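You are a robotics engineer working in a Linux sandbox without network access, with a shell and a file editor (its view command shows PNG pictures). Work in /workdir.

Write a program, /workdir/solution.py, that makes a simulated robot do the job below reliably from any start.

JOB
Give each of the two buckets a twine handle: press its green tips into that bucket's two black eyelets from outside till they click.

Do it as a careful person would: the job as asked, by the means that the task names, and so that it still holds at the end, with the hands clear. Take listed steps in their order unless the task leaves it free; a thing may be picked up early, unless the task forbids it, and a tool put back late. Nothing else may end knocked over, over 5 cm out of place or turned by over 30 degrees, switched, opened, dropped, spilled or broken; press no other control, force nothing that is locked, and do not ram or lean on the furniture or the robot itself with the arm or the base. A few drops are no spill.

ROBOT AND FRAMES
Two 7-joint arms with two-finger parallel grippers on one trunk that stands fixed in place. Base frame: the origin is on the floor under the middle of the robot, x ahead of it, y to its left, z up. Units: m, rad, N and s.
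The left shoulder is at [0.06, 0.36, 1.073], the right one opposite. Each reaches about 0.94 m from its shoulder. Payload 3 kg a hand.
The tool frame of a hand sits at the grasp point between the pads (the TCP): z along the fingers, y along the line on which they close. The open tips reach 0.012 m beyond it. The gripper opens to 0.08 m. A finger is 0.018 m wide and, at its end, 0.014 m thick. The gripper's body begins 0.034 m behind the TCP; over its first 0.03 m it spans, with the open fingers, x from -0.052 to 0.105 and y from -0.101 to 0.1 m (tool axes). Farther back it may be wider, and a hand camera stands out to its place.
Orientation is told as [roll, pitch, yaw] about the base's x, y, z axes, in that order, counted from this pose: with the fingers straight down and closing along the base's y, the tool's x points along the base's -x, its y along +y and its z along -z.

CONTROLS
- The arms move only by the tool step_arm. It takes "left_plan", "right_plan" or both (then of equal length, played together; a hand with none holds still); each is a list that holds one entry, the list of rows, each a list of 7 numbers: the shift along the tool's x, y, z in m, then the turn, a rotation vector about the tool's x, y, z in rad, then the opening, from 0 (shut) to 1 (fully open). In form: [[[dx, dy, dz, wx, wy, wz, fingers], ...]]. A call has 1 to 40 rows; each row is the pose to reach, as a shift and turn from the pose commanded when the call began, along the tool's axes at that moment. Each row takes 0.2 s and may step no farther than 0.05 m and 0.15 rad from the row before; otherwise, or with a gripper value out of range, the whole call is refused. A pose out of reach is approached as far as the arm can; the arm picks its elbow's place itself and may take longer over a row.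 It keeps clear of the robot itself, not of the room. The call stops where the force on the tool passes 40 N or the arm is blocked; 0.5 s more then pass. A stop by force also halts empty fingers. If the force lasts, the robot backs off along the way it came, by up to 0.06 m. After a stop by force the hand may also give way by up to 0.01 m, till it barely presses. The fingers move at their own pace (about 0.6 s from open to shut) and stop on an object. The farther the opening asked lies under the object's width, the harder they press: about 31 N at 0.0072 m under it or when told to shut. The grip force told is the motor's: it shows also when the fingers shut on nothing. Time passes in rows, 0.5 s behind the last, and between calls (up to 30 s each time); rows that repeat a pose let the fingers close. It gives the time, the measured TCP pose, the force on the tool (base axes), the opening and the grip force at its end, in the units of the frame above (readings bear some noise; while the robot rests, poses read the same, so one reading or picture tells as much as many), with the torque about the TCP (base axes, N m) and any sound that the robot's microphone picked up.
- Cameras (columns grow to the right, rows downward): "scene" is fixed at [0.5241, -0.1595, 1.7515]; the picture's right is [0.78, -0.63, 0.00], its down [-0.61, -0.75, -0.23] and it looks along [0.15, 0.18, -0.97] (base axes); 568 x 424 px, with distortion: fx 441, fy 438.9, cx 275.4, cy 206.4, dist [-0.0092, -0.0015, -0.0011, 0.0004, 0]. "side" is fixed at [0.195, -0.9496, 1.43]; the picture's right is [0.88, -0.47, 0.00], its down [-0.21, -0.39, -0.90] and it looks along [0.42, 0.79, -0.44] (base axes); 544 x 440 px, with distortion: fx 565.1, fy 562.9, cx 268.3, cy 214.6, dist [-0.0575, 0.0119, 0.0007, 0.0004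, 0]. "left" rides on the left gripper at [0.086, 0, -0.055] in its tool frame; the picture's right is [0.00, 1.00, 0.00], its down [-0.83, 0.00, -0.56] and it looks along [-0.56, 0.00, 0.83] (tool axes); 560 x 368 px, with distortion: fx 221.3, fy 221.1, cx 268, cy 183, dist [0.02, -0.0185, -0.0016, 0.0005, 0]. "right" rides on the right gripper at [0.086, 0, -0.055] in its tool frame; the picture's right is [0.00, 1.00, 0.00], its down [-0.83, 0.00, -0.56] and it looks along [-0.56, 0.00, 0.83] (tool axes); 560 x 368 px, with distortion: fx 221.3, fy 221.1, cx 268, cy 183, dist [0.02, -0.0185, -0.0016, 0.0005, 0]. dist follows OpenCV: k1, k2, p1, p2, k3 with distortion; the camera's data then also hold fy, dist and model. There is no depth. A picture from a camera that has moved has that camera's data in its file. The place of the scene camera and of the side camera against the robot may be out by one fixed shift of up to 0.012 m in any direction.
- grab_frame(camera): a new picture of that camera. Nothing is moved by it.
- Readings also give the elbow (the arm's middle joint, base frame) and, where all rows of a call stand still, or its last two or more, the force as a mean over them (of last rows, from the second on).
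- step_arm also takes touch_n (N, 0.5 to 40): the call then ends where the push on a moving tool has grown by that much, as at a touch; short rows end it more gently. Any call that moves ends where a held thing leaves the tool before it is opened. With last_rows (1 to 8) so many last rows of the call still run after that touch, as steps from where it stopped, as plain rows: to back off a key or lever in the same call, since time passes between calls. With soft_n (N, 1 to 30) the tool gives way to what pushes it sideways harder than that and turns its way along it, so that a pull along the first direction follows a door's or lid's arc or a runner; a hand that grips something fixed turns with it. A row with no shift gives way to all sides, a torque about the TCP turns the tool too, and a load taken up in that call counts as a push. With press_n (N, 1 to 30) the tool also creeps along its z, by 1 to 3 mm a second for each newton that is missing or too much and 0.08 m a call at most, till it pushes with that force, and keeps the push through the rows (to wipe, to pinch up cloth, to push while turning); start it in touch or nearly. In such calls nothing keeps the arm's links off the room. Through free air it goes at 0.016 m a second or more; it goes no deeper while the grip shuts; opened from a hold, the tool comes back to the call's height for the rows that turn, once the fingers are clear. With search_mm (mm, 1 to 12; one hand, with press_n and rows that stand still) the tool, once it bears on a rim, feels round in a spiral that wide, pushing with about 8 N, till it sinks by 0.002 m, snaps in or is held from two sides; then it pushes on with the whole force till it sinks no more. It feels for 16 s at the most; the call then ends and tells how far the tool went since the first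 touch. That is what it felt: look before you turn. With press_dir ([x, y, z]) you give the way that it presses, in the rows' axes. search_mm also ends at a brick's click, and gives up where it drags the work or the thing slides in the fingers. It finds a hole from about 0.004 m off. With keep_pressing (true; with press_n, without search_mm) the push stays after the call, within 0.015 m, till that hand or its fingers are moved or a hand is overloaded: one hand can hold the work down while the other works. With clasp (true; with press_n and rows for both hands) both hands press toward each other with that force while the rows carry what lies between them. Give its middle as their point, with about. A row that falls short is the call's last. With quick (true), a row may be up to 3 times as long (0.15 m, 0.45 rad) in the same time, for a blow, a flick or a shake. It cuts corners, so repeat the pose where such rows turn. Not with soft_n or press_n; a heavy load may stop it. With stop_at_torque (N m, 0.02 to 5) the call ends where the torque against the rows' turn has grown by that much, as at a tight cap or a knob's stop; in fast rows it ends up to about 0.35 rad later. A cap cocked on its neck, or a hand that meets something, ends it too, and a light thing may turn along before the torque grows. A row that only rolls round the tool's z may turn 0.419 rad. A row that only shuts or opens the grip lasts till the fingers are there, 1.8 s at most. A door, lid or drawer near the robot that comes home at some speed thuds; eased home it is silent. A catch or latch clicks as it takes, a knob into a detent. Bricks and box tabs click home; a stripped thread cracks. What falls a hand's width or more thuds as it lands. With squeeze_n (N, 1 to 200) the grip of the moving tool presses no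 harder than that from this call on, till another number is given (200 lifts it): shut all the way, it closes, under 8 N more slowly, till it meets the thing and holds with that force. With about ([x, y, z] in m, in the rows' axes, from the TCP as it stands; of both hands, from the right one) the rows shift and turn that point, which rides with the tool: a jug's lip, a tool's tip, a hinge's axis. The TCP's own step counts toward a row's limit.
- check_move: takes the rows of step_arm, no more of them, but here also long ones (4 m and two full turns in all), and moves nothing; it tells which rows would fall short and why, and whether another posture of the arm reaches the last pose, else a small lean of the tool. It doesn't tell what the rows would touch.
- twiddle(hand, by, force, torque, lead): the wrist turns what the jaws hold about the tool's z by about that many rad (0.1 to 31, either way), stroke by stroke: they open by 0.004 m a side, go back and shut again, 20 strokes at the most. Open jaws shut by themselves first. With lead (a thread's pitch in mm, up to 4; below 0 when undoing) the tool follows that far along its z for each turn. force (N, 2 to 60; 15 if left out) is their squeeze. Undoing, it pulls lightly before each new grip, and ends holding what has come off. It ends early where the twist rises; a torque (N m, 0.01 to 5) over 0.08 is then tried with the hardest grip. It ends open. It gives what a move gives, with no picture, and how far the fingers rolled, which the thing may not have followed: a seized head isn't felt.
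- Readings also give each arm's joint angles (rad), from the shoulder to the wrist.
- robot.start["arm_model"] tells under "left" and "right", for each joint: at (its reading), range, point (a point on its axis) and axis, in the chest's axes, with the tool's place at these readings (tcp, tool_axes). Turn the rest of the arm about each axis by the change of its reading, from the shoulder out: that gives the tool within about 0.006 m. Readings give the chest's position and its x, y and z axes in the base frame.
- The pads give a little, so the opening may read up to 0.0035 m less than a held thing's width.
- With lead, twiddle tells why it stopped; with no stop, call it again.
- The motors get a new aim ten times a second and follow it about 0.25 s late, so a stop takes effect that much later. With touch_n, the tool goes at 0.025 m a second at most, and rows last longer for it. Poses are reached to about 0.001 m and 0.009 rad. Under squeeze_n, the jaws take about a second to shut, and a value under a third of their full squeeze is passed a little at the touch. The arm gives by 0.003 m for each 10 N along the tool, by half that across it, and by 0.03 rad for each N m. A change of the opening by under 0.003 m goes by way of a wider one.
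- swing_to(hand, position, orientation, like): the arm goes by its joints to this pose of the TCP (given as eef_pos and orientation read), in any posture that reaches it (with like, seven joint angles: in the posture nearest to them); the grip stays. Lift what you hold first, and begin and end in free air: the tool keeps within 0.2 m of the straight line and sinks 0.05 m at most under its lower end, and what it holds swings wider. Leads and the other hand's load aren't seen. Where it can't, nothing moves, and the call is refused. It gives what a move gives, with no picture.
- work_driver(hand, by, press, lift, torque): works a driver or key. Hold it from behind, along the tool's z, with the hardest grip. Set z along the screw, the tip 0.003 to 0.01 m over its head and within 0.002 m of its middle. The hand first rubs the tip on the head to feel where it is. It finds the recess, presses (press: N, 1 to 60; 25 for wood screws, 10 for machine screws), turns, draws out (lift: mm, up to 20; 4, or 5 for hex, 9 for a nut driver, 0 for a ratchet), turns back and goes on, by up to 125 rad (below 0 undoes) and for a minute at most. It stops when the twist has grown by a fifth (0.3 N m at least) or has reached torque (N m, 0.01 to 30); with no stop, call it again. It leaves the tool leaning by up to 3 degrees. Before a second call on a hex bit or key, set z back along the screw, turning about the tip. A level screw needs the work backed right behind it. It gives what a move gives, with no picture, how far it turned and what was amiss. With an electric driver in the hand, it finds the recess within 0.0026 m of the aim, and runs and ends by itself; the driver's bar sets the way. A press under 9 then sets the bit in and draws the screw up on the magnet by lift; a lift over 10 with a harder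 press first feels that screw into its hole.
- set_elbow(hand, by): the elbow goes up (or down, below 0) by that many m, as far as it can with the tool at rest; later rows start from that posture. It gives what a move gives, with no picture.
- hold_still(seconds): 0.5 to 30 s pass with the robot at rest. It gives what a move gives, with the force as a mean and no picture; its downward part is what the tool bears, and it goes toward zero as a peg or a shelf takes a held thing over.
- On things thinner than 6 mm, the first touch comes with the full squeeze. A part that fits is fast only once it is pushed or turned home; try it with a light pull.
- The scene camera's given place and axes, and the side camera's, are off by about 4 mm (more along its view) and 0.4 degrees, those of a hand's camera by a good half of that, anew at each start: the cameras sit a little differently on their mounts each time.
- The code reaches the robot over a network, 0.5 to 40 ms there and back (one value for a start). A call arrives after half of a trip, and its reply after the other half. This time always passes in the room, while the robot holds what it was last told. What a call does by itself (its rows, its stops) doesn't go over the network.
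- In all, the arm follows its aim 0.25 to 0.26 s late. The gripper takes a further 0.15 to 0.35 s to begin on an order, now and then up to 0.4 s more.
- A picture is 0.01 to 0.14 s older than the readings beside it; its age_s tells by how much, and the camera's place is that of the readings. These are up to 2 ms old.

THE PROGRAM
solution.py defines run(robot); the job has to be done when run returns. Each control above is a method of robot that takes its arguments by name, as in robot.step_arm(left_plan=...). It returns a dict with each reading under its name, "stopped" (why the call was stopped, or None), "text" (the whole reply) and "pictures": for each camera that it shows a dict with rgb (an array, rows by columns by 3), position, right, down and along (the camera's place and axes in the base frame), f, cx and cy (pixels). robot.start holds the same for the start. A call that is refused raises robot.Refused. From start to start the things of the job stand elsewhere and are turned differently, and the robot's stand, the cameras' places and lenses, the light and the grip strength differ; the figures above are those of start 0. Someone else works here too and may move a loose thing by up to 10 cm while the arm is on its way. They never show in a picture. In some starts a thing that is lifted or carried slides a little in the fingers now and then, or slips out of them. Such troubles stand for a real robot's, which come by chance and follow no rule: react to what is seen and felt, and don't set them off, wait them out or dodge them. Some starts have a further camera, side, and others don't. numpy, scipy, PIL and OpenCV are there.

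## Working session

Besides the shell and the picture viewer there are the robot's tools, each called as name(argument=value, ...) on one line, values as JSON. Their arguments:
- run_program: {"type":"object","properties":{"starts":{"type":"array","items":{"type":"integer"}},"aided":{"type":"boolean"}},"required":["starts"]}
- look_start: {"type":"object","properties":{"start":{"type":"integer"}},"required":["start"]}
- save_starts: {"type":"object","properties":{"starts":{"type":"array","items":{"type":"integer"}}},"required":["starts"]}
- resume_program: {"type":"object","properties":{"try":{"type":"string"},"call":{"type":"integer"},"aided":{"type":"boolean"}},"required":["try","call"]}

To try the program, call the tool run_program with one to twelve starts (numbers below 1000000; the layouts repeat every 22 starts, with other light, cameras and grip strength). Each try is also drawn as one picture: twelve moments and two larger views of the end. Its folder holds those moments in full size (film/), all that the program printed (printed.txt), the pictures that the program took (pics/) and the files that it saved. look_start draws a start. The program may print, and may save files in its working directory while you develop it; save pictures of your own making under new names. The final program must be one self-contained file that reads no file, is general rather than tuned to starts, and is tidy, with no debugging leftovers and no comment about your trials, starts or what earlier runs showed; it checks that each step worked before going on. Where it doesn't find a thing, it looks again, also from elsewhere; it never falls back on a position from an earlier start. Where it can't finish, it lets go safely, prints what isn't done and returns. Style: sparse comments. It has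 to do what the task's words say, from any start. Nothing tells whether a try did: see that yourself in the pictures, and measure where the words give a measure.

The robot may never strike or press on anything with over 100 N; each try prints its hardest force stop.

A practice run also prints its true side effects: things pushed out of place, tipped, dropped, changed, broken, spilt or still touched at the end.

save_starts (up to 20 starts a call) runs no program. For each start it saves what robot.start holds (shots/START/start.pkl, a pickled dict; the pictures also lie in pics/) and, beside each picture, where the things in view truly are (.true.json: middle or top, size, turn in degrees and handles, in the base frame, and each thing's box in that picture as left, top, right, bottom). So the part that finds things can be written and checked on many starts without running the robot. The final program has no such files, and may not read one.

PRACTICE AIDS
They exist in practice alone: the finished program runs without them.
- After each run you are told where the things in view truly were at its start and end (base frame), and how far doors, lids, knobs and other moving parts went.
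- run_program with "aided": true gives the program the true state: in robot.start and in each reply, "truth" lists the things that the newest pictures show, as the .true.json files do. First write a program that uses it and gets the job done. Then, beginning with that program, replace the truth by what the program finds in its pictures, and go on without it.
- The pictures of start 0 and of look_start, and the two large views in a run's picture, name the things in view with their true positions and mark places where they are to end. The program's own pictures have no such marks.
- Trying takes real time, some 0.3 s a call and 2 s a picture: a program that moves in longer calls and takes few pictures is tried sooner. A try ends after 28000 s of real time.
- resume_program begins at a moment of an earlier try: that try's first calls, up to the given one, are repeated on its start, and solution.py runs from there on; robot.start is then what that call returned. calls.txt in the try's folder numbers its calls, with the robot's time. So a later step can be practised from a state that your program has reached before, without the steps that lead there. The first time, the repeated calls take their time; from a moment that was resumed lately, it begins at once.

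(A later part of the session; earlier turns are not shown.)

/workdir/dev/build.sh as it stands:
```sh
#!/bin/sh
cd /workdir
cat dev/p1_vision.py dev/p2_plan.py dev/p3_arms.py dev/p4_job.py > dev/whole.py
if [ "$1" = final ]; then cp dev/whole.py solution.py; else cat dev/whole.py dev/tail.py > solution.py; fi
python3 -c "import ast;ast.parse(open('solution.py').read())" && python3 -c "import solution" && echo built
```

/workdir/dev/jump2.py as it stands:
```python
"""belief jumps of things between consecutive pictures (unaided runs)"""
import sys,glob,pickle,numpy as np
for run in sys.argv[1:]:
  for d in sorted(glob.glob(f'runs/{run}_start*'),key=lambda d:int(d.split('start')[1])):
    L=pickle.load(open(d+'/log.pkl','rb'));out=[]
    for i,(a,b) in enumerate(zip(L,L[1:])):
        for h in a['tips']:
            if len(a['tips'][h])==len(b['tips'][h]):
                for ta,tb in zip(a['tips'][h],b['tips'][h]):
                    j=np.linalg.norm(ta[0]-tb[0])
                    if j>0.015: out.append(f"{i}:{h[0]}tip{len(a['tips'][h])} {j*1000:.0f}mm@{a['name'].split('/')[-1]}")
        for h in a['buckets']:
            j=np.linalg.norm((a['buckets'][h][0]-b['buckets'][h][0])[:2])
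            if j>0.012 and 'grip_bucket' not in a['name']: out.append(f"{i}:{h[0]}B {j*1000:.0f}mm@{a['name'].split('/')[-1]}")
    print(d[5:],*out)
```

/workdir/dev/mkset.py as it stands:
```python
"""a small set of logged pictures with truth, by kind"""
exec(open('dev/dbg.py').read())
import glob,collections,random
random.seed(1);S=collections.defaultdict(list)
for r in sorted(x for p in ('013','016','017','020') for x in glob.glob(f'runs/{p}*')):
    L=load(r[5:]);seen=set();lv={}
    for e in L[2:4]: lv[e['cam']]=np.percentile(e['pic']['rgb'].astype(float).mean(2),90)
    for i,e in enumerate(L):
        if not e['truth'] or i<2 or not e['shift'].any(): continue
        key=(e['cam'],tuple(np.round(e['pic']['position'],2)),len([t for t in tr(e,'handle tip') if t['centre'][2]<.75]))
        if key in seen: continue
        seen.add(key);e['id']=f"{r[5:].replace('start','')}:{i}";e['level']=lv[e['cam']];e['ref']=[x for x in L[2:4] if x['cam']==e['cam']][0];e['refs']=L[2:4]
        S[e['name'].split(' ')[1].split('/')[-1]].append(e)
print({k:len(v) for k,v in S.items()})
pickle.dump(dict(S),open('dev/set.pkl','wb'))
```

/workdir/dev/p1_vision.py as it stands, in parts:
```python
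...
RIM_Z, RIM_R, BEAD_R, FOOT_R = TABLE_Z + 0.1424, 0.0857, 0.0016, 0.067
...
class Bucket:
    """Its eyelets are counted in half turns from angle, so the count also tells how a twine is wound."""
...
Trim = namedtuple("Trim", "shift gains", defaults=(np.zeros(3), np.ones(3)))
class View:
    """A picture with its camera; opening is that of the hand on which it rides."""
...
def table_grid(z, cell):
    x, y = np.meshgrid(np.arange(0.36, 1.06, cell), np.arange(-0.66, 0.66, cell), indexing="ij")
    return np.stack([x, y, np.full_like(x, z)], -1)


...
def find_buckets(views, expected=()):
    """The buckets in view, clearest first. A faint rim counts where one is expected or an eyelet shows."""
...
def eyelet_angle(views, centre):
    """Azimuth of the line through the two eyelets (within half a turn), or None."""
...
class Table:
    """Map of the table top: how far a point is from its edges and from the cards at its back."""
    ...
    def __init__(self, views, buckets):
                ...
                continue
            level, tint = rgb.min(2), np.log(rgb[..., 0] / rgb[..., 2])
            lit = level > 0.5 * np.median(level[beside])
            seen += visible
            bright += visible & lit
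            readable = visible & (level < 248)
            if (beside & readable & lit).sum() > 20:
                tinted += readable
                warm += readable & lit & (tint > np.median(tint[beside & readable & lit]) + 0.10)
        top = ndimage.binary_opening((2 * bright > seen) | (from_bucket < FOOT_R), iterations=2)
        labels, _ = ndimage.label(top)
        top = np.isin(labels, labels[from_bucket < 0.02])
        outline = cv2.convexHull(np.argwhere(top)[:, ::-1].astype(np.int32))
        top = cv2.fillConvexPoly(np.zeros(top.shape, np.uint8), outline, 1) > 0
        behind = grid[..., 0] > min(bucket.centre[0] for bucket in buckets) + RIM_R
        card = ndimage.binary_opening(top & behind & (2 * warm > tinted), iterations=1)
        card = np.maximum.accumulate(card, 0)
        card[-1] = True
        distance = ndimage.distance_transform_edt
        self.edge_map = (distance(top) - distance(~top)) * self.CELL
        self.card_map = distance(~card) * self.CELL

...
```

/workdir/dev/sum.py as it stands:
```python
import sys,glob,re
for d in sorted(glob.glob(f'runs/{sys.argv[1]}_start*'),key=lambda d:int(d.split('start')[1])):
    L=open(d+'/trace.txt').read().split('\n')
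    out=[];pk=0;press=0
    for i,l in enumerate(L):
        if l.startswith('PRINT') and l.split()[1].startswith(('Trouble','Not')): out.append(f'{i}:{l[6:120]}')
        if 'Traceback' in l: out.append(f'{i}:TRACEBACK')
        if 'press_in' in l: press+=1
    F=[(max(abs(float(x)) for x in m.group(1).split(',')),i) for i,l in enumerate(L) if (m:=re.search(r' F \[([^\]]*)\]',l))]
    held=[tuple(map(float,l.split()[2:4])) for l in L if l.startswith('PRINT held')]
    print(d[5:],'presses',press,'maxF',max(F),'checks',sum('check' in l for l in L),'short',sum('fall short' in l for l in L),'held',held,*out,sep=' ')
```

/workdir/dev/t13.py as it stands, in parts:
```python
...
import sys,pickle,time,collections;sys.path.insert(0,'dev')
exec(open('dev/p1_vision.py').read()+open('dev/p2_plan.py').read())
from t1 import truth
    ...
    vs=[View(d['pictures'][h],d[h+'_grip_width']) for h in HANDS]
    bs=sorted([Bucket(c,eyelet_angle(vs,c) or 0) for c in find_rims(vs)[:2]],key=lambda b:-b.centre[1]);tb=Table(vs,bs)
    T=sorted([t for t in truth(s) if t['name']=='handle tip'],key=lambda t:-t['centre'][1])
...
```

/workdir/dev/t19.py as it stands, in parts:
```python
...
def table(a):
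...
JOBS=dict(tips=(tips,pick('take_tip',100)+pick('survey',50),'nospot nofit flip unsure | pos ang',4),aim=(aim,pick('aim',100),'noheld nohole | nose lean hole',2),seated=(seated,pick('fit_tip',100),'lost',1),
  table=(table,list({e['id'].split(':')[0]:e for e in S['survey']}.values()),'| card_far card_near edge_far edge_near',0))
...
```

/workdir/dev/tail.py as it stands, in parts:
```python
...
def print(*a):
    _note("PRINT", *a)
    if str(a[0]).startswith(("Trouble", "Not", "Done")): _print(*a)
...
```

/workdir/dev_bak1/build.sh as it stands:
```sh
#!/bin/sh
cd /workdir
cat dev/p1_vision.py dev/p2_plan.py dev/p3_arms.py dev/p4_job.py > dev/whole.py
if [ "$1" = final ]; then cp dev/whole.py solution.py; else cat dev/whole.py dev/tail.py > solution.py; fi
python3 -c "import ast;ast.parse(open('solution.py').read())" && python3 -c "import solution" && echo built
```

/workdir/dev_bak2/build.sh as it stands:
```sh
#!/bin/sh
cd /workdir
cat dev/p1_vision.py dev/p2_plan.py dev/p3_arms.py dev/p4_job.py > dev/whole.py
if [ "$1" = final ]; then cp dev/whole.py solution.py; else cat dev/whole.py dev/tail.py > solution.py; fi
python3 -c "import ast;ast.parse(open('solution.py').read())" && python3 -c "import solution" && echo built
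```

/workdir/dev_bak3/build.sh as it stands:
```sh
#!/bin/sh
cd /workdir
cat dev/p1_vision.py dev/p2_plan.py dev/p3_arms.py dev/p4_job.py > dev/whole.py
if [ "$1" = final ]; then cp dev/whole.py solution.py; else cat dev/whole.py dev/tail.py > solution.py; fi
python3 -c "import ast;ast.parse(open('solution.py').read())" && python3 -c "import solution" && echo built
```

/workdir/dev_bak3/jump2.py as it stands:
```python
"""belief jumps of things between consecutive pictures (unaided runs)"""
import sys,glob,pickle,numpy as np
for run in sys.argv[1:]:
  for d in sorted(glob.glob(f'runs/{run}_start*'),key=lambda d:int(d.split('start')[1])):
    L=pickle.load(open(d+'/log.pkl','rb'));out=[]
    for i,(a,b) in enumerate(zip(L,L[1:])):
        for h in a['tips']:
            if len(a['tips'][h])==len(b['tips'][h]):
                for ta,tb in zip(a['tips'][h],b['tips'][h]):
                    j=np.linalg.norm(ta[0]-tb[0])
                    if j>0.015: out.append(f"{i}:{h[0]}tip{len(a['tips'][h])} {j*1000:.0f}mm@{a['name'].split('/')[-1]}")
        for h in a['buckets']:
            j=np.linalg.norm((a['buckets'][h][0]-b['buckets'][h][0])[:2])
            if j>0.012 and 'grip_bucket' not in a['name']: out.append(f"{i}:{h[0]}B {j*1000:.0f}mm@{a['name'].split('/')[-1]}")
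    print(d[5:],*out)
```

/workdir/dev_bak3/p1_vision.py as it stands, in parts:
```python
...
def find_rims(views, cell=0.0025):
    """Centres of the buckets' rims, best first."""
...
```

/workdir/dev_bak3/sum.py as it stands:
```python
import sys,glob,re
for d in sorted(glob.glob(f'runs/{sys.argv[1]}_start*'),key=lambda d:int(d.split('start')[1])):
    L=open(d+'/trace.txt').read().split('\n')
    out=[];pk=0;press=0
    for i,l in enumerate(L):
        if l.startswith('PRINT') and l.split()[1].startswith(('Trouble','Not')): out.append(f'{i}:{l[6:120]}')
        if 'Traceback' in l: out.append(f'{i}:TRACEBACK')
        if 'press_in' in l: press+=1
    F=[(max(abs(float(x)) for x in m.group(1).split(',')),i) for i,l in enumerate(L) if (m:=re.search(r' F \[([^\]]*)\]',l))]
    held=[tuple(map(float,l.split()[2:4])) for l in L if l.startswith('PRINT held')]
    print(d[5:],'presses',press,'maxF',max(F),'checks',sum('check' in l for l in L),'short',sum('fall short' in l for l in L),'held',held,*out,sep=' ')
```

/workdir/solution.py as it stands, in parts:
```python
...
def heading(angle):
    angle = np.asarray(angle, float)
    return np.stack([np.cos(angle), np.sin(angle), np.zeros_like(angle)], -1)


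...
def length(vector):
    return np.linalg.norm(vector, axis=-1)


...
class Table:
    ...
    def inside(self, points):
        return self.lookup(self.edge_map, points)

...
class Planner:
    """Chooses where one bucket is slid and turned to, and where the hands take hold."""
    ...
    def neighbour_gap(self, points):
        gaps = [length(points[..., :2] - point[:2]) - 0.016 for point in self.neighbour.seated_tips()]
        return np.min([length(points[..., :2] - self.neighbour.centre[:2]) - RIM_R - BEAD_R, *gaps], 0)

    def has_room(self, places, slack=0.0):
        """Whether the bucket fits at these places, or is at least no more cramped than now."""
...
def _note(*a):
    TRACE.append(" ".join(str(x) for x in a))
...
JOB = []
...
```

```bash
cd /workdir && python3 - <<'E'
p='dev/p1_vision.py';s=open(p).read()
def rep(a,b):
    global s
    assert s.count(a)==1,a
    s=s.replace(a,b)
rep('''                warm += readable & lit & (tint > np.median(tint[beside & readable & lit]) + 0.10)
''','''                warm += readable & lit & (tint > np.median(tint[beside & readable & lit]) + 0.10) & (tint < 0.6)
''')
rep('''        behind = grid[..., 0] > min(bucket.centre[0] for bucket in buckets) + RIM_R
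        card = ndimage.binary_opening(top & behind & (2 * warm > tinted), iterations=1)
''','''        # Ground far behind the buckets counts as taken if it is hidden or lost in glare.
        behind = grid[..., 0] - np.mean([bucket.centre[0] for bucket in buckets])
        card = np.where(tinted > 0, (behind > RIM_R) & (2 * warm > tinted), behind > 2 * RIM_R)
        card = ndimage.binary_opening(top & card, iterations=1)
''')
open(p,'w').write(s)
s=open('dev/t5.py').read()
rep("bs=sorted([Bucket(c,eyelet_angle(vs,c) or 0) for c in find_rims(vs)[:2]],key=lambda b:-b.centre[1]);tb=Table(vs,bs)","""bs=sorted([Bucket(b.centre,b.angle or 0) for b in find_buckets(vs)[:2]],key=lambda b:-b.centre[1]);tb=Table(vs,bs)
    if len(bs)<2: print(s,'SKIP');continue
    if len(sys.argv)>1: tb.card_map=np.minimum(tb.card_map,np.maximum(np.mean([b.centre[0] for b in bs])+2*RIM_R-table_grid(0,tb.CELL)[...,0],0))""")
open('dev/t5.py','w').write(s)
s=open('dev/t13.py').read()
rep("[Bucket(c,eyelet_angle(vs,c) or 0) for c in find_rims(vs)[:2]]","[Bucket(b.centre,b.angle or 0) for b in find_buckets(vs)[:2]]")
open('dev/t13.py','w').write(s)
E
(python3 dev/t5.py > /tmp/p0.txt &  python3 dev/t5.py wall > /tmp/p1.txt; wait); for f in /tmp/p0.txt /tmp/p1.txt; do wc -l $f; grep -i -E "none|skip" $f; grep -o " c[0-9.]*" $f | tr -d c | sort -n | awk '{a[NR]=$1;s+=$1}END{print s/NR,a[int(NR*.9)],a[NR]}'; done; python3 dev/t19.py table native,b270,b320,blue,dark
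```

```text
44 /tmp/p0.txt
4.23182 6.5 9.0
44 /tmp/p1.txt
4.23864 6.5 9.0
table | card_far card_near edge_far edge_near
  native 72 [] | [ 0.   2.7 80. ] [-0.   1.1 50.2] [0.  2.7 5. ] [-0.  -0.   1.7]
  b270 72 [] | [ 0.  3. 80.] [80. 80. 80.] [0.  2.7 5. ] [-0. -0. 10.]
  b320 72 [] | [ 0.  5. 80.] [80. 80. 80.] [0. 5. 5.] [-0. -0.  0.]
  blue 72 [] | [ 0.  5. 80.] [37.3 80.  80. ] [0.  2.7 5. ] [-0.  -0.   1.7]
  dark 72 [] | [ 0.   4.2 50. ] [-0.   1.4 30. ] [0.  2.7 5. ] [-0. -0. 10.]
```

```bash
cd /workdir && cat > /tmp/c.py <<'E'
import os;os.chdir('/workdir')
exec(open('dev/t19.py').read().split("if __name__=='__main__':\n  for name")[0])
E=JOBS['table'][1]
for i,e in enumerate(E):
    r=np.array(table((i,'native')))
    if r[:,:2].max()>20: print(e['id'],r.round(0).tolist())
E
python3 /tmp/c.py; dev/build.sh; awk 'length>120' dev/p?_*.py
```

```text
016_17:32 [[0.0, -0.0, 0.0, -0.0], [80.0, 7.0, 0.0, -0.0], [80.0, 7.0, 0.0, -0.0]]
017_0:73 [[0.0, -0.0, 0.0, -0.0], [4.0, 50.0, 0.0, -0.0], [4.0, 50.0, 0.0, -0.0]]
built
```

run_program(starts=[212,107,138,101,1053,1007], aided=true)

```text
start 212: the program ran to its end; ended at 402 s after 244 calls; force stops 0; side effects: none; picture: runs/025_start212/film.png
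truly, at the start (base frame, m): tipped twine middle [0.778, 0.352, 0.742]; handle tip middle [0.67, 0.311, 0.746], turned 8.0 degrees; handle tip middle [0.663, 0.359, 0.746], turned 8.0 degrees; tipped twine middle [0.76, -0.169, 0.742]; handle tip middle [0.652, -0.207, 0.746], turned 31.0 degrees; handle tip middle [0.677, -0.248, 0.746], turned 32.0 degrees; eyelet bucket middle [0.71, -0.035, 0.812], turned 147.0 degrees; eyelet bucket middle [0.71, 0.175, 0.812], turned 123.0 degrees; orange treat box left inner wall middle [0.688, -0.317, 0.741], turned to 0.0 degrees (shut 90.0, open 0.0); orange treat box left wall top middle [0.688, -0.344, 0.741], turned to -0.0 degrees (shut 90.0, open 0.0)
truly, at the end (base frame, m): tipped twine middle [0.719, 0.235, 0.803]; handle tip middle [0.803, 0.181, 0.87], turned -179.0 degrees; handle tip middle [0.621, 0.22, 0.87], turned -39.0 degrees; tipped twine middle [0.718, -0.064, 0.806]; handle tip middle [0.799, -0.013, 0.87], turned 113.0 degrees; handle tip middle [0.616, -0.048, 0.87], turned 10.0 degrees; orange treat box left front ear middle [0.613, -0.378, 0.741], turned to -0.0 degrees (shut 90.0, open 0.0); orange treat box front wall middle [0.612, -0.48, 0.741], turned to 0.0 degrees (shut 90.0, open 0.0); orange treat box left outer wall middle [0.688, -0.372, 0.741], turned to -0.0 degrees (shut 90.0, open 0.0); orange treat box right front ear middle [0.613, -0.582, 0.741], turned to -0.0 degrees (shut 90.0, open 0.0); orange treat box middle [0.688, -0.48, 0.741], turned -90.0 degrees; orange treat box left wall top middle [0.688, -0.344, 0.741], turned to -0.0 degrees (shut 90.0, open 0.0); orange treat box left inner wall middle [0.688, -0.317, 0.741], turned to 0.0 degrees (shut 90.0, open 0.0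); eyelet bucket middle [0.712, 0.2, 0.812], turned 123.0 degrees; orange treat box right outer wall middle [0.688, -0.588, 0.741], turned to -0.0 degrees (shut 90.0, open 0.0); orange treat box left back ear middle [0.763, -0.378, 0.741], turned to 0.0 degrees (shut 90.0, open 0.0)
truly, parts that move: orange treat box left inner wall turns from 90 (shut) to 0 (open) degrees: 0 at the start, 0 to 0 on the way, 0 at the end; orange treat box left wall top turns from 90 (shut) to 0 (open) degrees: -0 at the start, -0 to -0 on the way, -0 at the end; orange treat box left front ear turns from 90 (shut) to 0 (open) degrees: -0 at the start, -0 to -0 on the way, -0 at the end; orange treat box left outer wall turns from 90 (shut) to 0 (open) degrees: -0 at the start, -0 to -0 on the way, -0 at the end; orange treat box left back ear turns from 90 (shut) to 0 (open) degrees: 0 at the start, 0 to 0 on the way, 0 at the end; orange treat box left lid wing turns from 90 (shut) to 0 (open) degrees: 0 at the start, 0 to 0 on the way, 0 at the end; orange treat box front wall turns from 90 (shut) to 0 (open) degrees: 0 at the start, 0 to 0 on the way, 0 at the end; orange treat box right front ear turns from 90 (shut) to 0 (open) degrees: -0 at the start, -0 to -0 on the way, -0 at the end

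start 107: the program ran to its end; ended at 381 s after 232 calls; force stops 0; side effects: none; picture: runs/025_start107/film.png
truly, at the start (base frame, m): tipped twine middle [0.812, 0.199, 0.742]; handle tip middle [0.703, 0.162, 0.746], turned 6.0 degrees; handle tip middle [0.698, 0.21, 0.746], turned 6.0 degrees; tipped twine middle [0.719, -0.386, 0.742]; handle tip middle [0.615, -0.337, 0.746], turned -13.0 degrees; handle tip middle [0.604, -0.384, 0.746], turned -13.0 degrees; eyelet bucket middle [0.71, -0.185, 0.812], turned 147.0 degrees; eyelet bucket middle [0.71, 0.025, 0.812], turned 123.0 degrees; orange treat box left inner wall middle [0.688, -0.467, 0.741], turned to 0.0 degrees (shut 90.0, open 0.0); orange treat box left wall top middle [0.688, -0.494, 0.741], turned to -0.0 degrees (shut 90.0, open 0.0); orange treat box left front ear middle [0.613, -0.528, 0.741], turned to -0.0 degrees (shut 90.0, open 0.0); orange treat box left outer wall middle [0.688, -0.522, 0.741], turned to -0.0 degrees (shut 90.0, open 0.0); orange treat box left back ear middle [0.763, -0.528, 0.741], turned to 0.0 degrees (shut 90.0, open 0.0)
truly, at the end (base frame, m): tipped twine middle [0.717, 0.082, 0.803]; handle tip middle [0.799, 0.027, 0.87], turned -166.0 degrees; handle tip middle [0.618, 0.069, 0.87], turned 42.0 degrees; tipped twine middle [0.704, -0.151, 0.805]; handle tip middle [0.62, -0.205, 0.87], turned -5.0 degrees; handle tip middle [0.803, -0.164, 0.87], turned -100.0 degrees; orange treat box left front ear middle [0.613, -0.528, 0.741], turned to -0.0 degrees (shut 90.0, open 0.0); orange treat box left inner wall middle [0.688, -0.467, 0.741], turned to 0.0 degrees (shut 90.0, open 0.0); orange treat box left wall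 top middle [0.688, -0.494, 0.741], turned to -0.0 degrees (shut 90.0, open 0.0); orange treat box left outer wall middle [0.688, -0.522, 0.741], turned to -0.0 degrees (shut 90.0, open 0.0); orange treat box front wall middle [0.612, -0.63, 0.741], turned to 0.0 degrees (shut 90.0, open 0.0); eyelet bucket middle [0.711, -0.185, 0.812], turned 147.0 degrees; orange treat box middle [0.688, -0.63, 0.741], turned -90.0 degrees; orange treat box left back ear middle [0.763, -0.528, 0.741], turned to 0.0 degrees (shut 90.0, open 0.0); orange treat box right front ear middle [0.613, -0.732, 0.741], turned to -0.0 degrees (shut 90.0, open 0.0); orange treat box back wall middle [0.764, -0.63, 0.741], turned to -0.0 degrees (shut 90.0, open 0.0)
truly, parts that move: orange treat box left inner wall turns from 90 (shut) to 0 (open) degrees: 0 at the start, 0 to 0 on the way, 0 at the end; orange treat box left wall top turns from 90 (shut) to 0 (open) degrees: -0 at the start, -0 to -0 on the way, -0 at the end; orange treat box left front ear turns from 90 (shut) to 0 (open) degrees: -0 at the start, -0 to -0 on the way, -0 at the end; orange treat box left outer wall turns from 90 (shut) to 0 (open) degrees: -0 at the start, -0 to -0 on the way, -0 at the end; orange treat box left back ear turns from 90 (shut) to 0 (open) degrees: 0 at the start, 0 to 0 on the way, 0 at the end; orange treat box left lid wing turns from 90 (shut) to 0 (open) degrees: 0 at the start, 0 to 0 on the way, 0 at the end; orange treat box front wall turns from 90 (shut) to 0 (open) degrees: 0 at the start, 0 to 0 on the way, 0 at the end; orange treat box right front ear turns from 90 (shut) to 0 (open) degrees: -0 at the start, -0 to -0 on the way, -0 at the end

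start 138: the program ran to its end; ended at 375 s after 238 calls; force stops 0; side effects: none; picture: runs/025_start138/film.png
truly, at the start (base frame, m): tipped twine middle [0.81, 0.304, 0.742]; handle tip middle [0.698, 0.28, 0.746], turned 0.0 degrees; handle tip middle [0.698, 0.328, 0.746], turned 0.0 degrees; tipped twine middle [0.841, -0.258, 0.742]; handle tip middle [0.732, -0.222, 0.746], turned -6.0 degrees; handle tip middle [0.727, -0.269, 0.746], turned -6.0 degrees; eyelet bucket middle [0.71, -0.085, 0.812], turned 147.0 degrees; eyelet bucket middle [0.71, 0.125, 0.812], turned 123.0 degrees
truly, at the end (base frame, m): tipped twine middle [0.718, 0.182, 0.804]; handle tip middle [0.802, 0.127, 0.87], turned 172.0 degrees; handle tip middle [0.619, 0.167, 0.87], turned -17.0 degrees; tipped twine middle [0.717, -0.118, 0.803]; handle tip middle [0.8, -0.062, 0.87], turned -172.0 degrees; handle tip middle [0.619, -0.105, 0.87], turned 77.0 degrees; orange treat box left front ear middle [0.613, -0.428, 0.741], turned to -0.0 degrees (shut 90.0, open 0.0); orange treat box front wall middle [0.612, -0.53, 0.741], turned to 0.0 degrees (shut 90.0, open 0.0); orange treat box left outer wall middle [0.688, -0.422, 0.741], turned to -0.0 degrees (shut 90.0, open 0.0); orange treat box left wall top middle [0.688, -0.394, 0.741], turned to -0.0 degrees (shut 90.0, open 0.0); orange treat box left inner wall middle [0.688, -0.367, 0.741], turned to 0.0 degrees (shut 90.0, open 0.0); orange treat box middle [0.688, -0.53, 0.741], turned -90.0 degrees; orange treat box right front ear middle [0.613, -0.632, 0.741], turned to -0.0 degrees (shut 90.0, open 0.0); orange treat box left back ear middle [0.763, -0.428, 0.741], turned to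 0.0 degrees (shut 90.0, open 0.0); orange treat box back wall middle [0.764, -0.53, 0.741], turned to -0.0 degrees (shut 90.0, open 0.0); orange treat box right outer wall middle [0.688, -0.638, 0.741], turned to -0.0 degrees (shut 90.0, open 0.0)
truly, parts that move: orange treat box left inner wall turns from 90 (shut) to 0 (open) degrees: 0 at the start, 0 to 0 on the way, 0 at the end; orange treat box left wall top turns from 90 (shut) to 0 (open) degrees: -0 at the start, -0 to -0 on the way, -0 at the end; orange treat box left front ear turns from 90 (shut) to 0 (open) degrees: -0 at the start, -0 to -0 on the way, -0 at the end; orange treat box left outer wall turns from 90 (shut) to 0 (open) degrees: -0 at the start, -0 to -0 on the way, -0 at the end; orange treat box left back ear turns from 90 (shut) to 0 (open) degrees: 0 at the start, 0 to 0 on the way, 0 at the end; orange treat box left lid wing turns from 90 (shut) to 0 (open) degrees: 0 at the start, 0 to 0 on the way, 0 at the end; orange treat box front wall turns from 90 (shut) to 0 (open) degrees: 0 at the start, 0 to 0 on the way, 0 at the end; orange treat box right front ear turns from 90 (shut) to 0 (open) degrees: -0 at the start, -0 to -0 on the way, -0 at the end

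start 101: the program ran to its end; ended at 379 s after 238 calls; force stops 0; side effects: none; picture: runs/025_start101/film.png
truly, at the start (base frame, m): tipped twine middle [0.724, 0.275, 0.742]; handle tip middle [0.61, 0.256, 0.746], turned -3.0 degrees; handle tip middle [0.613, 0.304, 0.746], turned -3.0 degrees; tipped twine middle [0.831, -0.205, 0.742]; handle tip middle [0.716, -0.214, 0.746], turned 17.0 degrees; handle tip middle [0.73, -0.26, 0.746], turned 17.0 degrees; eyelet bucket middle [0.696, 0.125, 0.812], turned 122.0 degrees; eyelet bucket middle [0.724, -0.096, 0.812], turned 166.0 degrees
truly, at the end (base frame, m): tipped twine middle [0.706, 0.181, 0.805]; handle tip middle [0.789, 0.128, 0.87], turned 131.0 degrees; handle tip middle [0.606, 0.168, 0.87], turned 66.0 degrees; tipped twine middle [0.74, -0.126, 0.803]; handle tip middle [0.801, -0.045, 0.87], turned -148.0 degrees; handle tip middle [0.642, -0.145, 0.87], turned 57.0 degrees; orange treat box left front ear middle [0.613, -0.428, 0.741], turned to -0.0 degrees (shut 90.0, open 0.0); orange treat box front wall middle [0.612, -0.53, 0.741], turned to 0.0 degrees (shut 90.0, open 0.0); orange treat box left outer wall middle [0.688, -0.422, 0.741], turned to -0.0 degrees (shut 90.0, open 0.0); orange treat box left wall top middle [0.688, -0.394, 0.741], turned to -0.0 degrees (shut 90.0, open 0.0); orange treat box left inner wall middle [0.688, -0.367, 0.741], turned to 0.0 degrees (shut 90.0, open 0.0); orange treat box middle [0.688, -0.53, 0.741], turned -90.0 degrees; orange treat box right front ear middle [0.613, -0.632, 0.741], turned to -0.0 degrees (shut 90.0, open 0.0); orange treat box left back ear middle [0.763, -0.428, 0.741], turned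 to 0.0 degrees (shut 90.0, open 0.0); eyelet bucket middle [0.697, 0.148, 0.812], turned 123.0 degrees; orange treat box back wall middle [0.764, -0.53, 0.741], turned to -0.0 degrees (shut 90.0, open 0.0)
truly, parts that move: orange treat box left inner wall turns from 90 (shut) to 0 (open) degrees: 0 at the start, 0 to 0 on the way, 0 at the end; orange treat box left wall top turns from 90 (shut) to 0 (open) degrees: -0 at the start, -0 to -0 on the way, -0 at the end; orange treat box left front ear turns from 90 (shut) to 0 (open) degrees: -0 at the start, -0 to -0 on the way, -0 at the end; orange treat box left outer wall turns from 90 (shut) to 0 (open) degrees: -0 at the start, -0 to -0 on the way, -0 at the end; orange treat box left back ear turns from 90 (shut) to 0 (open) degrees: 0 at the start, 0 to 0 on the way, 0 at the end; orange treat box left lid wing turns from 90 (shut) to 0 (open) degrees: 0 at the start, 0 to 0 on the way, 0 at the end; orange treat box front wall turns from 90 (shut) to 0 (open) degrees: 0 at the start, 0 to 0 on the way, 0 at the end; orange treat box right front ear turns from 90 (shut) to 0 (open) degrees: -0 at the start, -0 to -0 on the way, -0 at the end

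start 1053: the program ran to its end; ended at 387 s after 251 calls; force stops 0; side effects: none; picture: runs/025_start1053/film.png
truly, at the start (base frame, m): tipped twine middle [0.812, 0.199, 0.742]; handle tip middle [0.703, 0.162, 0.746], turned 6.0 degrees; handle tip middle [0.698, 0.21, 0.746], turned 6.0 degrees; tipped twine middle [0.719, -0.386, 0.742]; handle tip middle [0.615, -0.337, 0.746], turned -13.0 degrees; handle tip middle [0.604, -0.384, 0.746], turned -13.0 degrees; eyelet bucket middle [0.71, -0.185, 0.812], turned 147.0 degrees; eyelet bucket middle [0.71, 0.025, 0.812], turned 123.0 degrees; orange treat box left inner wall middle [0.688, -0.467, 0.741], turned to 0.0 degrees (shut 90.0, open 0.0); orange treat box left wall top middle [0.688, -0.494, 0.741], turned to -0.0 degrees (shut 90.0, open 0.0)
truly, at the end (base frame, m): tipped twine middle [0.716, 0.085, 0.803]; handle tip middle [0.799, 0.03, 0.87], turned 168.0 degrees; handle tip middle [0.617, 0.07, 0.87], turned 31.0 degrees; tipped twine middle [0.703, -0.151, 0.806]; handle tip middle [0.619, -0.206, 0.87], turned -37.0 degrees; handle tip middle [0.801, -0.165, 0.87], turned 150.0 degrees; orange treat box left front ear middle [0.613, -0.528, 0.741], turned to -0.0 degrees (shut 90.0, open 0.0); orange treat box left inner wall middle [0.688, -0.467, 0.741], turned to 0.0 degrees (shut 90.0, open 0.0); orange treat box left wall top middle [0.688, -0.494, 0.741], turned to -0.0 degrees (shut 90.0, open 0.0); orange treat box left outer wall middle [0.688, -0.522, 0.741], turned to -0.0 degrees (shut 90.0, open 0.0); orange treat box front wall middle [0.612, -0.63, 0.741], turned to 0.0 degrees (shut 90.0, open 0.0); eyelet bucket middle [0.71, -0.185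, 0.812], turned 148.0 degrees; orange treat box middle [0.688, -0.63, 0.741], turned -90.0 degrees; orange treat box left back ear middle [0.763, -0.528, 0.741], turned to 0.0 degrees (shut 90.0, open 0.0); orange treat box right front ear middle [0.613, -0.732, 0.741], turned to -0.0 degrees (shut 90.0, open 0.0); orange treat box back wall middle [0.764, -0.63, 0.741], turned to -0.0 degrees (shut 90.0, open 0.0)
truly, parts that move: orange treat box left inner wall turns from 90 (shut) to 0 (open) degrees: 0 at the start, 0 to 0 on the way, 0 at the end; orange treat box left wall top turns from 90 (shut) to 0 (open) degrees: -0 at the start, -0 to -0 on the way, -0 at the end; orange treat box left front ear turns from 90 (shut) to 0 (open) degrees: -0 at the start, -0 to -0 on the way, -0 at the end; orange treat box left outer wall turns from 90 (shut) to 0 (open) degrees: -0 at the start, -0 to -0 on the way, -0 at the end; orange treat box left back ear turns from 90 (shut) to 0 (open) degrees: 0 at the start, 0 to 0 on the way, 0 at the end; orange treat box left lid wing turns from 90 (shut) to 0 (open) degrees: 0 at the start, 0 to 0 on the way, 0 at the end; orange treat box front wall turns from 90 (shut) to 0 (open) degrees: 0 at the start, 0 to 0 on the way, 0 at the end; orange treat box right front ear turns from 90 (shut) to 0 (open) degrees: -0 at the start, -0 to -0 on the way, -0 at the end

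start 1007: the program ran to its end; ended at 385 s after 241 calls; force stops 0; side effects: none; picture: runs/025_start1007/film.png
truly, at the start (base frame, m): tipped twine middle [0.735, 0.348, 0.7]; handle tip middle [0.696, 0.271, 0.746], turned -85.0 degrees; handle tip middle [0.67, 0.312, 0.746], turned -17.0 degrees; tipped twine middle [0.815, -0.341, 0.742]; handle tip middle [0.733, -0.261, 0.746], turned -32.0 degrees; handle tip middle [0.707, -0.302, 0.746], turned -32.0 degrees; eyelet bucket middle [0.723, -0.081, 0.812], turned 157.0 degrees; eyelet bucket middle [0.691, 0.127, 0.812], turned 119.0 degrees
truly, at the end (base frame, m): tipped twine middle [0.701, 0.184, 0.804]; handle tip middle [0.78, 0.123, 0.87], turned 162.0 degrees; handle tip middle [0.601, 0.177, 0.87], turned -61.0 degrees; tipped twine middle [0.734, -0.11, 0.803]; handle tip middle [0.634, -0.113, 0.87], turned 6.0 degrees; handle tip middle [0.806, -0.041, 0.87], turned 148.0 degrees; orange treat box left front ear middle [0.613, -0.428, 0.741], turned to -0.0 degrees (shut 90.0, open 0.0); orange treat box front wall middle [0.612, -0.53, 0.741], turned to 0.0 degrees (shut 90.0, open 0.0); orange treat box left outer wall middle [0.688, -0.422, 0.741], turned to -0.0 degrees (shut 90.0, open 0.0); orange treat box left wall top middle [0.688, -0.394, 0.741], turned to -0.0 degrees (shut 90.0, open 0.0); orange treat box left inner wall middle [0.688, -0.367, 0.741], turned to 0.0 degrees (shut 90.0, open 0.0); orange treat box middle [0.688, -0.53, 0.741], turned -90.0 degrees; orange treat box right front ear middle [0.613, -0.632, 0.741], turned to -0.0 degrees (shut 90.0, open 0.0); orange treat box left back ear middle [0.763, -0.428, 0.741], turned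 to 0.0 degrees (shut 90.0, open 0.0); eyelet bucket middle [0.69, 0.15, 0.812], turned 118.0 degrees; orange treat box back wall middle [0.764, -0.53, 0.741], turned to -0.0 degrees (shut 90.0, open 0.0)
truly, parts that move: orange treat box left inner wall turns from 90 (shut) to 0 (open) degrees: 0 at the start, 0 to 0 on the way, 0 at the end; orange treat box left wall top turns from 90 (shut) to 0 (open) degrees: -0 at the start, -0 to -0 on the way, -0 at the end; orange treat box left front ear turns from 90 (shut) to 0 (open) degrees: -0 at the start, -0 to -0 on the way, -0 at the end; orange treat box left outer wall turns from 90 (shut) to 0 (open) degrees: -0 at the start, -0 to -0 on the way, -0 at the end; orange treat box left back ear turns from 90 (shut) to 0 (open) degrees: 0 at the start, 0 to 0 on the way, 0 at the end; orange treat box left lid wing turns from 90 (shut) to 0 (open) degrees: 0 at the start, 0 to 0 on the way, 0 at the end; orange treat box front wall turns from 90 (shut) to 0 (open) degrees: 0 at the start, 0 to 0 on the way, 0 at the end; orange treat box right front ear turns from 90 (shut) to 0 (open) degrees: -0 at the start, -0 to -0 on the way, -0 at the end
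```

```bash
cd /workdir && cp -r dev/p?_*.py dev/tail.py /tmp/ && mkdir -p dev_bak4 && cp dev/*.py dev/*.sh dev_bak4/ && python3 dev/sum.py 025 && python3 dev/jump2.py 025 | tail -12 && ls runs/025_start107/film
```

```text
025_start101 presses 4 maxF (6.8, 66) checks 6 short 0 held [(11.9, 8.0), (12.3, 8.0), (14.1, 8.0), (12.3, 8.0)]
025_start107 presses 4 maxF (5.6, 189) checks 6 short 0 held [(12.6, 8.0), (11.7, 8.0), (12.1, 8.0), (11.1, 8.0)]
025_start138 presses 4 maxF (7.1, 63) checks 6 short 0 held [(12.1, 8.0), (11.8, 8.0), (10.3, 8.0), (12.4, 8.0)]
025_start212 presses 4 maxF (6.9, 310) checks 6 short 0 held [(11.3, 8.0), (12.9, 8.0), (11.6, 8.0), (12.5, 8.0)]
025_start1007 presses 4 maxF (7.0, 309) checks 6 short 0 held [(11.3, 8.0), (12.4, 8.0), (12.8, 8.0), (12.3, 8.0)]
025_start1053 presses 4 maxF (5.8, 315) checks 6 short 0 held [(11.7, 8.0), (12.4, 8.0), (12.5, 8.0), (11.7, 8.0)]
025_start101
025_start107
025_start138
025_start212
025_start1007
025_start1053
00_0s.png
01_20s.png
02_52s.png
03_72s.png
04_93s.png
05_123s.png
06_146s.png
07_187s.png
08_223s.png
09_266s.png
10_339s.png
11_381s.png
```

View /workdir/runs/025_start107/film.png

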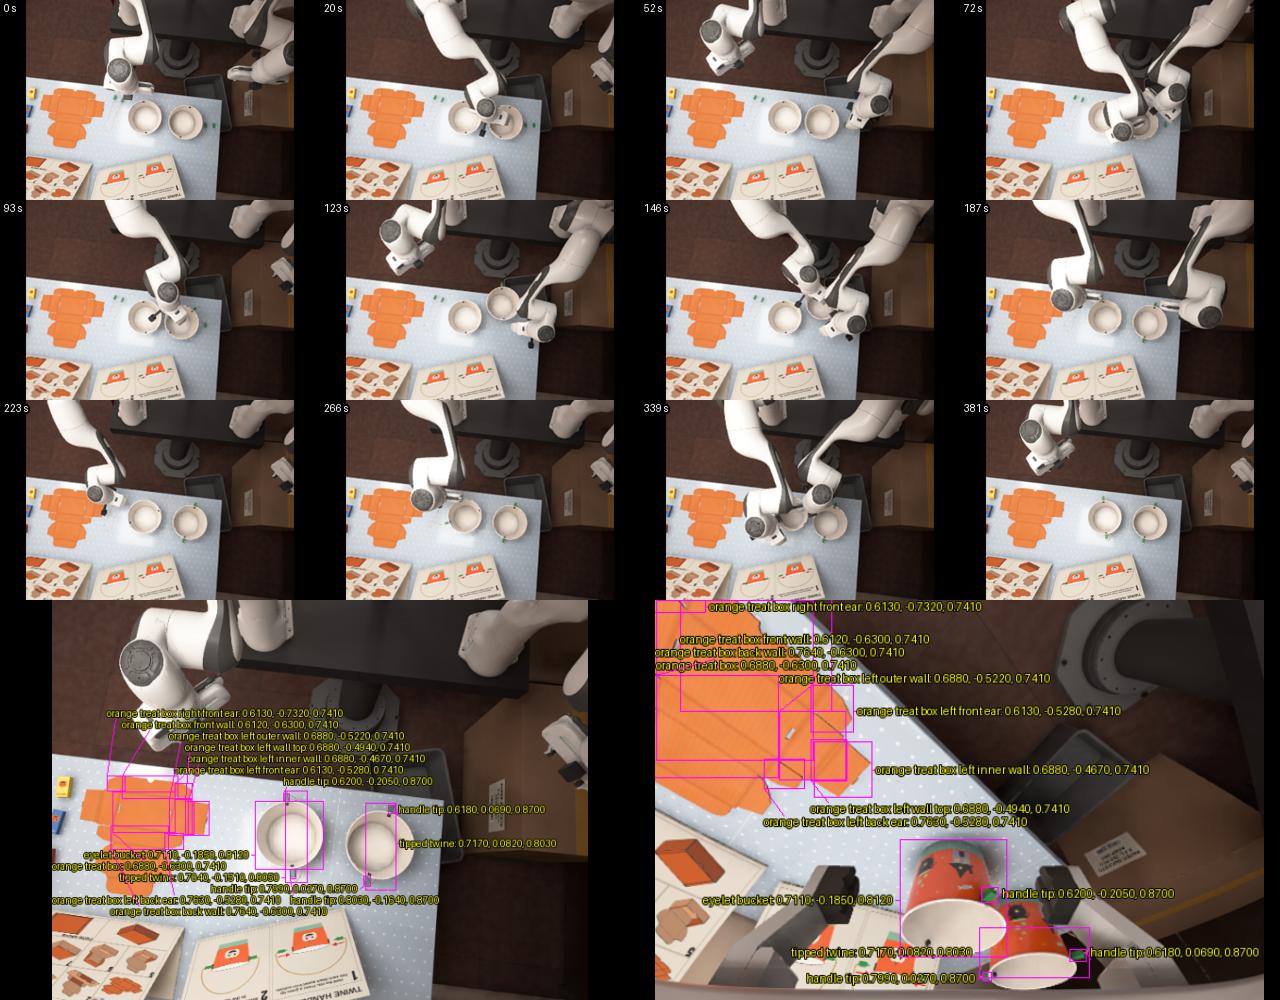

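```bash
cd /workdir && cat dev/faults.py; echo -------; cat dev/faults2.py
```

```text
# ---- practice-only fault injection: one fault per tip
FAULT = dict(done=set())
def _n(job): return sum(len(b.filled) for b in job.buckets.values())
_mode = lambda job: (_n(job) + int(job.arms.robot.start["left_eef_pos"][0] * 1e4)) % 4
_carry = Job.carry_tip
def _c(self, hand, goal):
    m = _mode(self)
    if _n(self) in FAULT["done"] or m in (0, 3): return _carry(self, hand, goal)
    FAULT["done"].add(_n(self)); go = self.arms.go; _note("FAULT drop", m)
    def cut(h, *w, **k):
        go(h, *w[:2 if m == 1 else 9], **k); self.arms.set_opening(h, 0.03); self.arms.set_opening(h, 0); raise Trouble("injected drop")
    self.arms.go = cut
    try: _carry(self, hand, goal)
    finally: del self.arms.go
Job.carry_tip = _c
_aim = Job.aim
def _a(self, hand, plan, nudge):
    m = _mode(self)
    if _n(self) not in FAULT["done"]:
        if m == 0:
            FAULT["k"] = FAULT.get("k", 0) + 1; _note("FAULT miss")
            if FAULT["k"] == len(NUDGES): FAULT["done"].add(_n(self))
            return _aim(self, hand, plan, (0.0055, nudge[1]))
        if m == 3:
            FAULT["done"].add(_n(self)); _note("FAULT drop at eyelet"); self.arms.set_opening(hand, 0.03); self.arms.set_opening(hand, 0)
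    return _aim(self, hand, plan, nudge)
Job.aim = _a
-------

# ---- practice-only: force a re-laying of each tip, with a reversed or end hold
FAULT = dict(done=set())
_bp2 = Planner.best_plan
_any = EITHER_WAY
def _b2(self, hand, tips):
    global EITHER_WAY
    n = sum(len(b.filled) for b in JOB[0].buckets.values())
    if n in FAULT["done"]:
        EITHER_WAY = _any
        return _bp2(self, hand, tips)
    FAULT["done"].add(n)
    m = (n + n // 2 + int(JOB[0].arms.robot.start["left_eef_pos"][0] * 1e4)) % 2
    EITHER_WAY = _any[7:]
    _note("FAULT force shift", m)
Planner.best_plan = _b2
```

```bash
cd /workdir && cat > dev/faults3.py <<'E'

# ---- practice-only: plan on a wrong belief, as if a thing had been moved after it was seen
FAULT = dict(done=set())
_bp3 = Planner.best_plan
def _b3(self, hand, tips):
    n = sum(len(b.filled) for b in JOB[0].buckets.values())
    if n not in FAULT["done"]:
        FAULT["done"].add(n)
        seed = int(JOB[0].arms.robot.start["left_eef_pos"][0] * 1e4)
        rng, m = np.random.default_rng(seed + n), (n + n // 2 + seed) % 2
        for _ in range(60):
            d = rng.uniform(0.04, 0.1) * heading(rng.uniform(0, 7))
            things = tips if m else [self.bucket]
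            if m: ok = all(self.table.inside(t.centre + d) > 0.02 and self.neighbour_gap(t.centre + d) > 0.02 and length((t.centre + d - self.bucket.centre)[:2]) > 0.11 for t in tips)
            else: ok = self.has_room(self.bucket.place + d)[0]
            if not ok: continue
            for t in things: t.centre = t.centre + d
            p = _bp3(self, hand, tips)
            if p:
                _note("FAULT moved", "tips" if m else "bucket", np.round(d, 3)); return p
            for t in things: t.centre = t.centre - d
    return _bp3(self, hand, tips)
Planner.best_plan = _b3
E
dev/build.sh && cat dev/faults3.py >> solution.py && python3 -c "import solution"
```

```text
built
```

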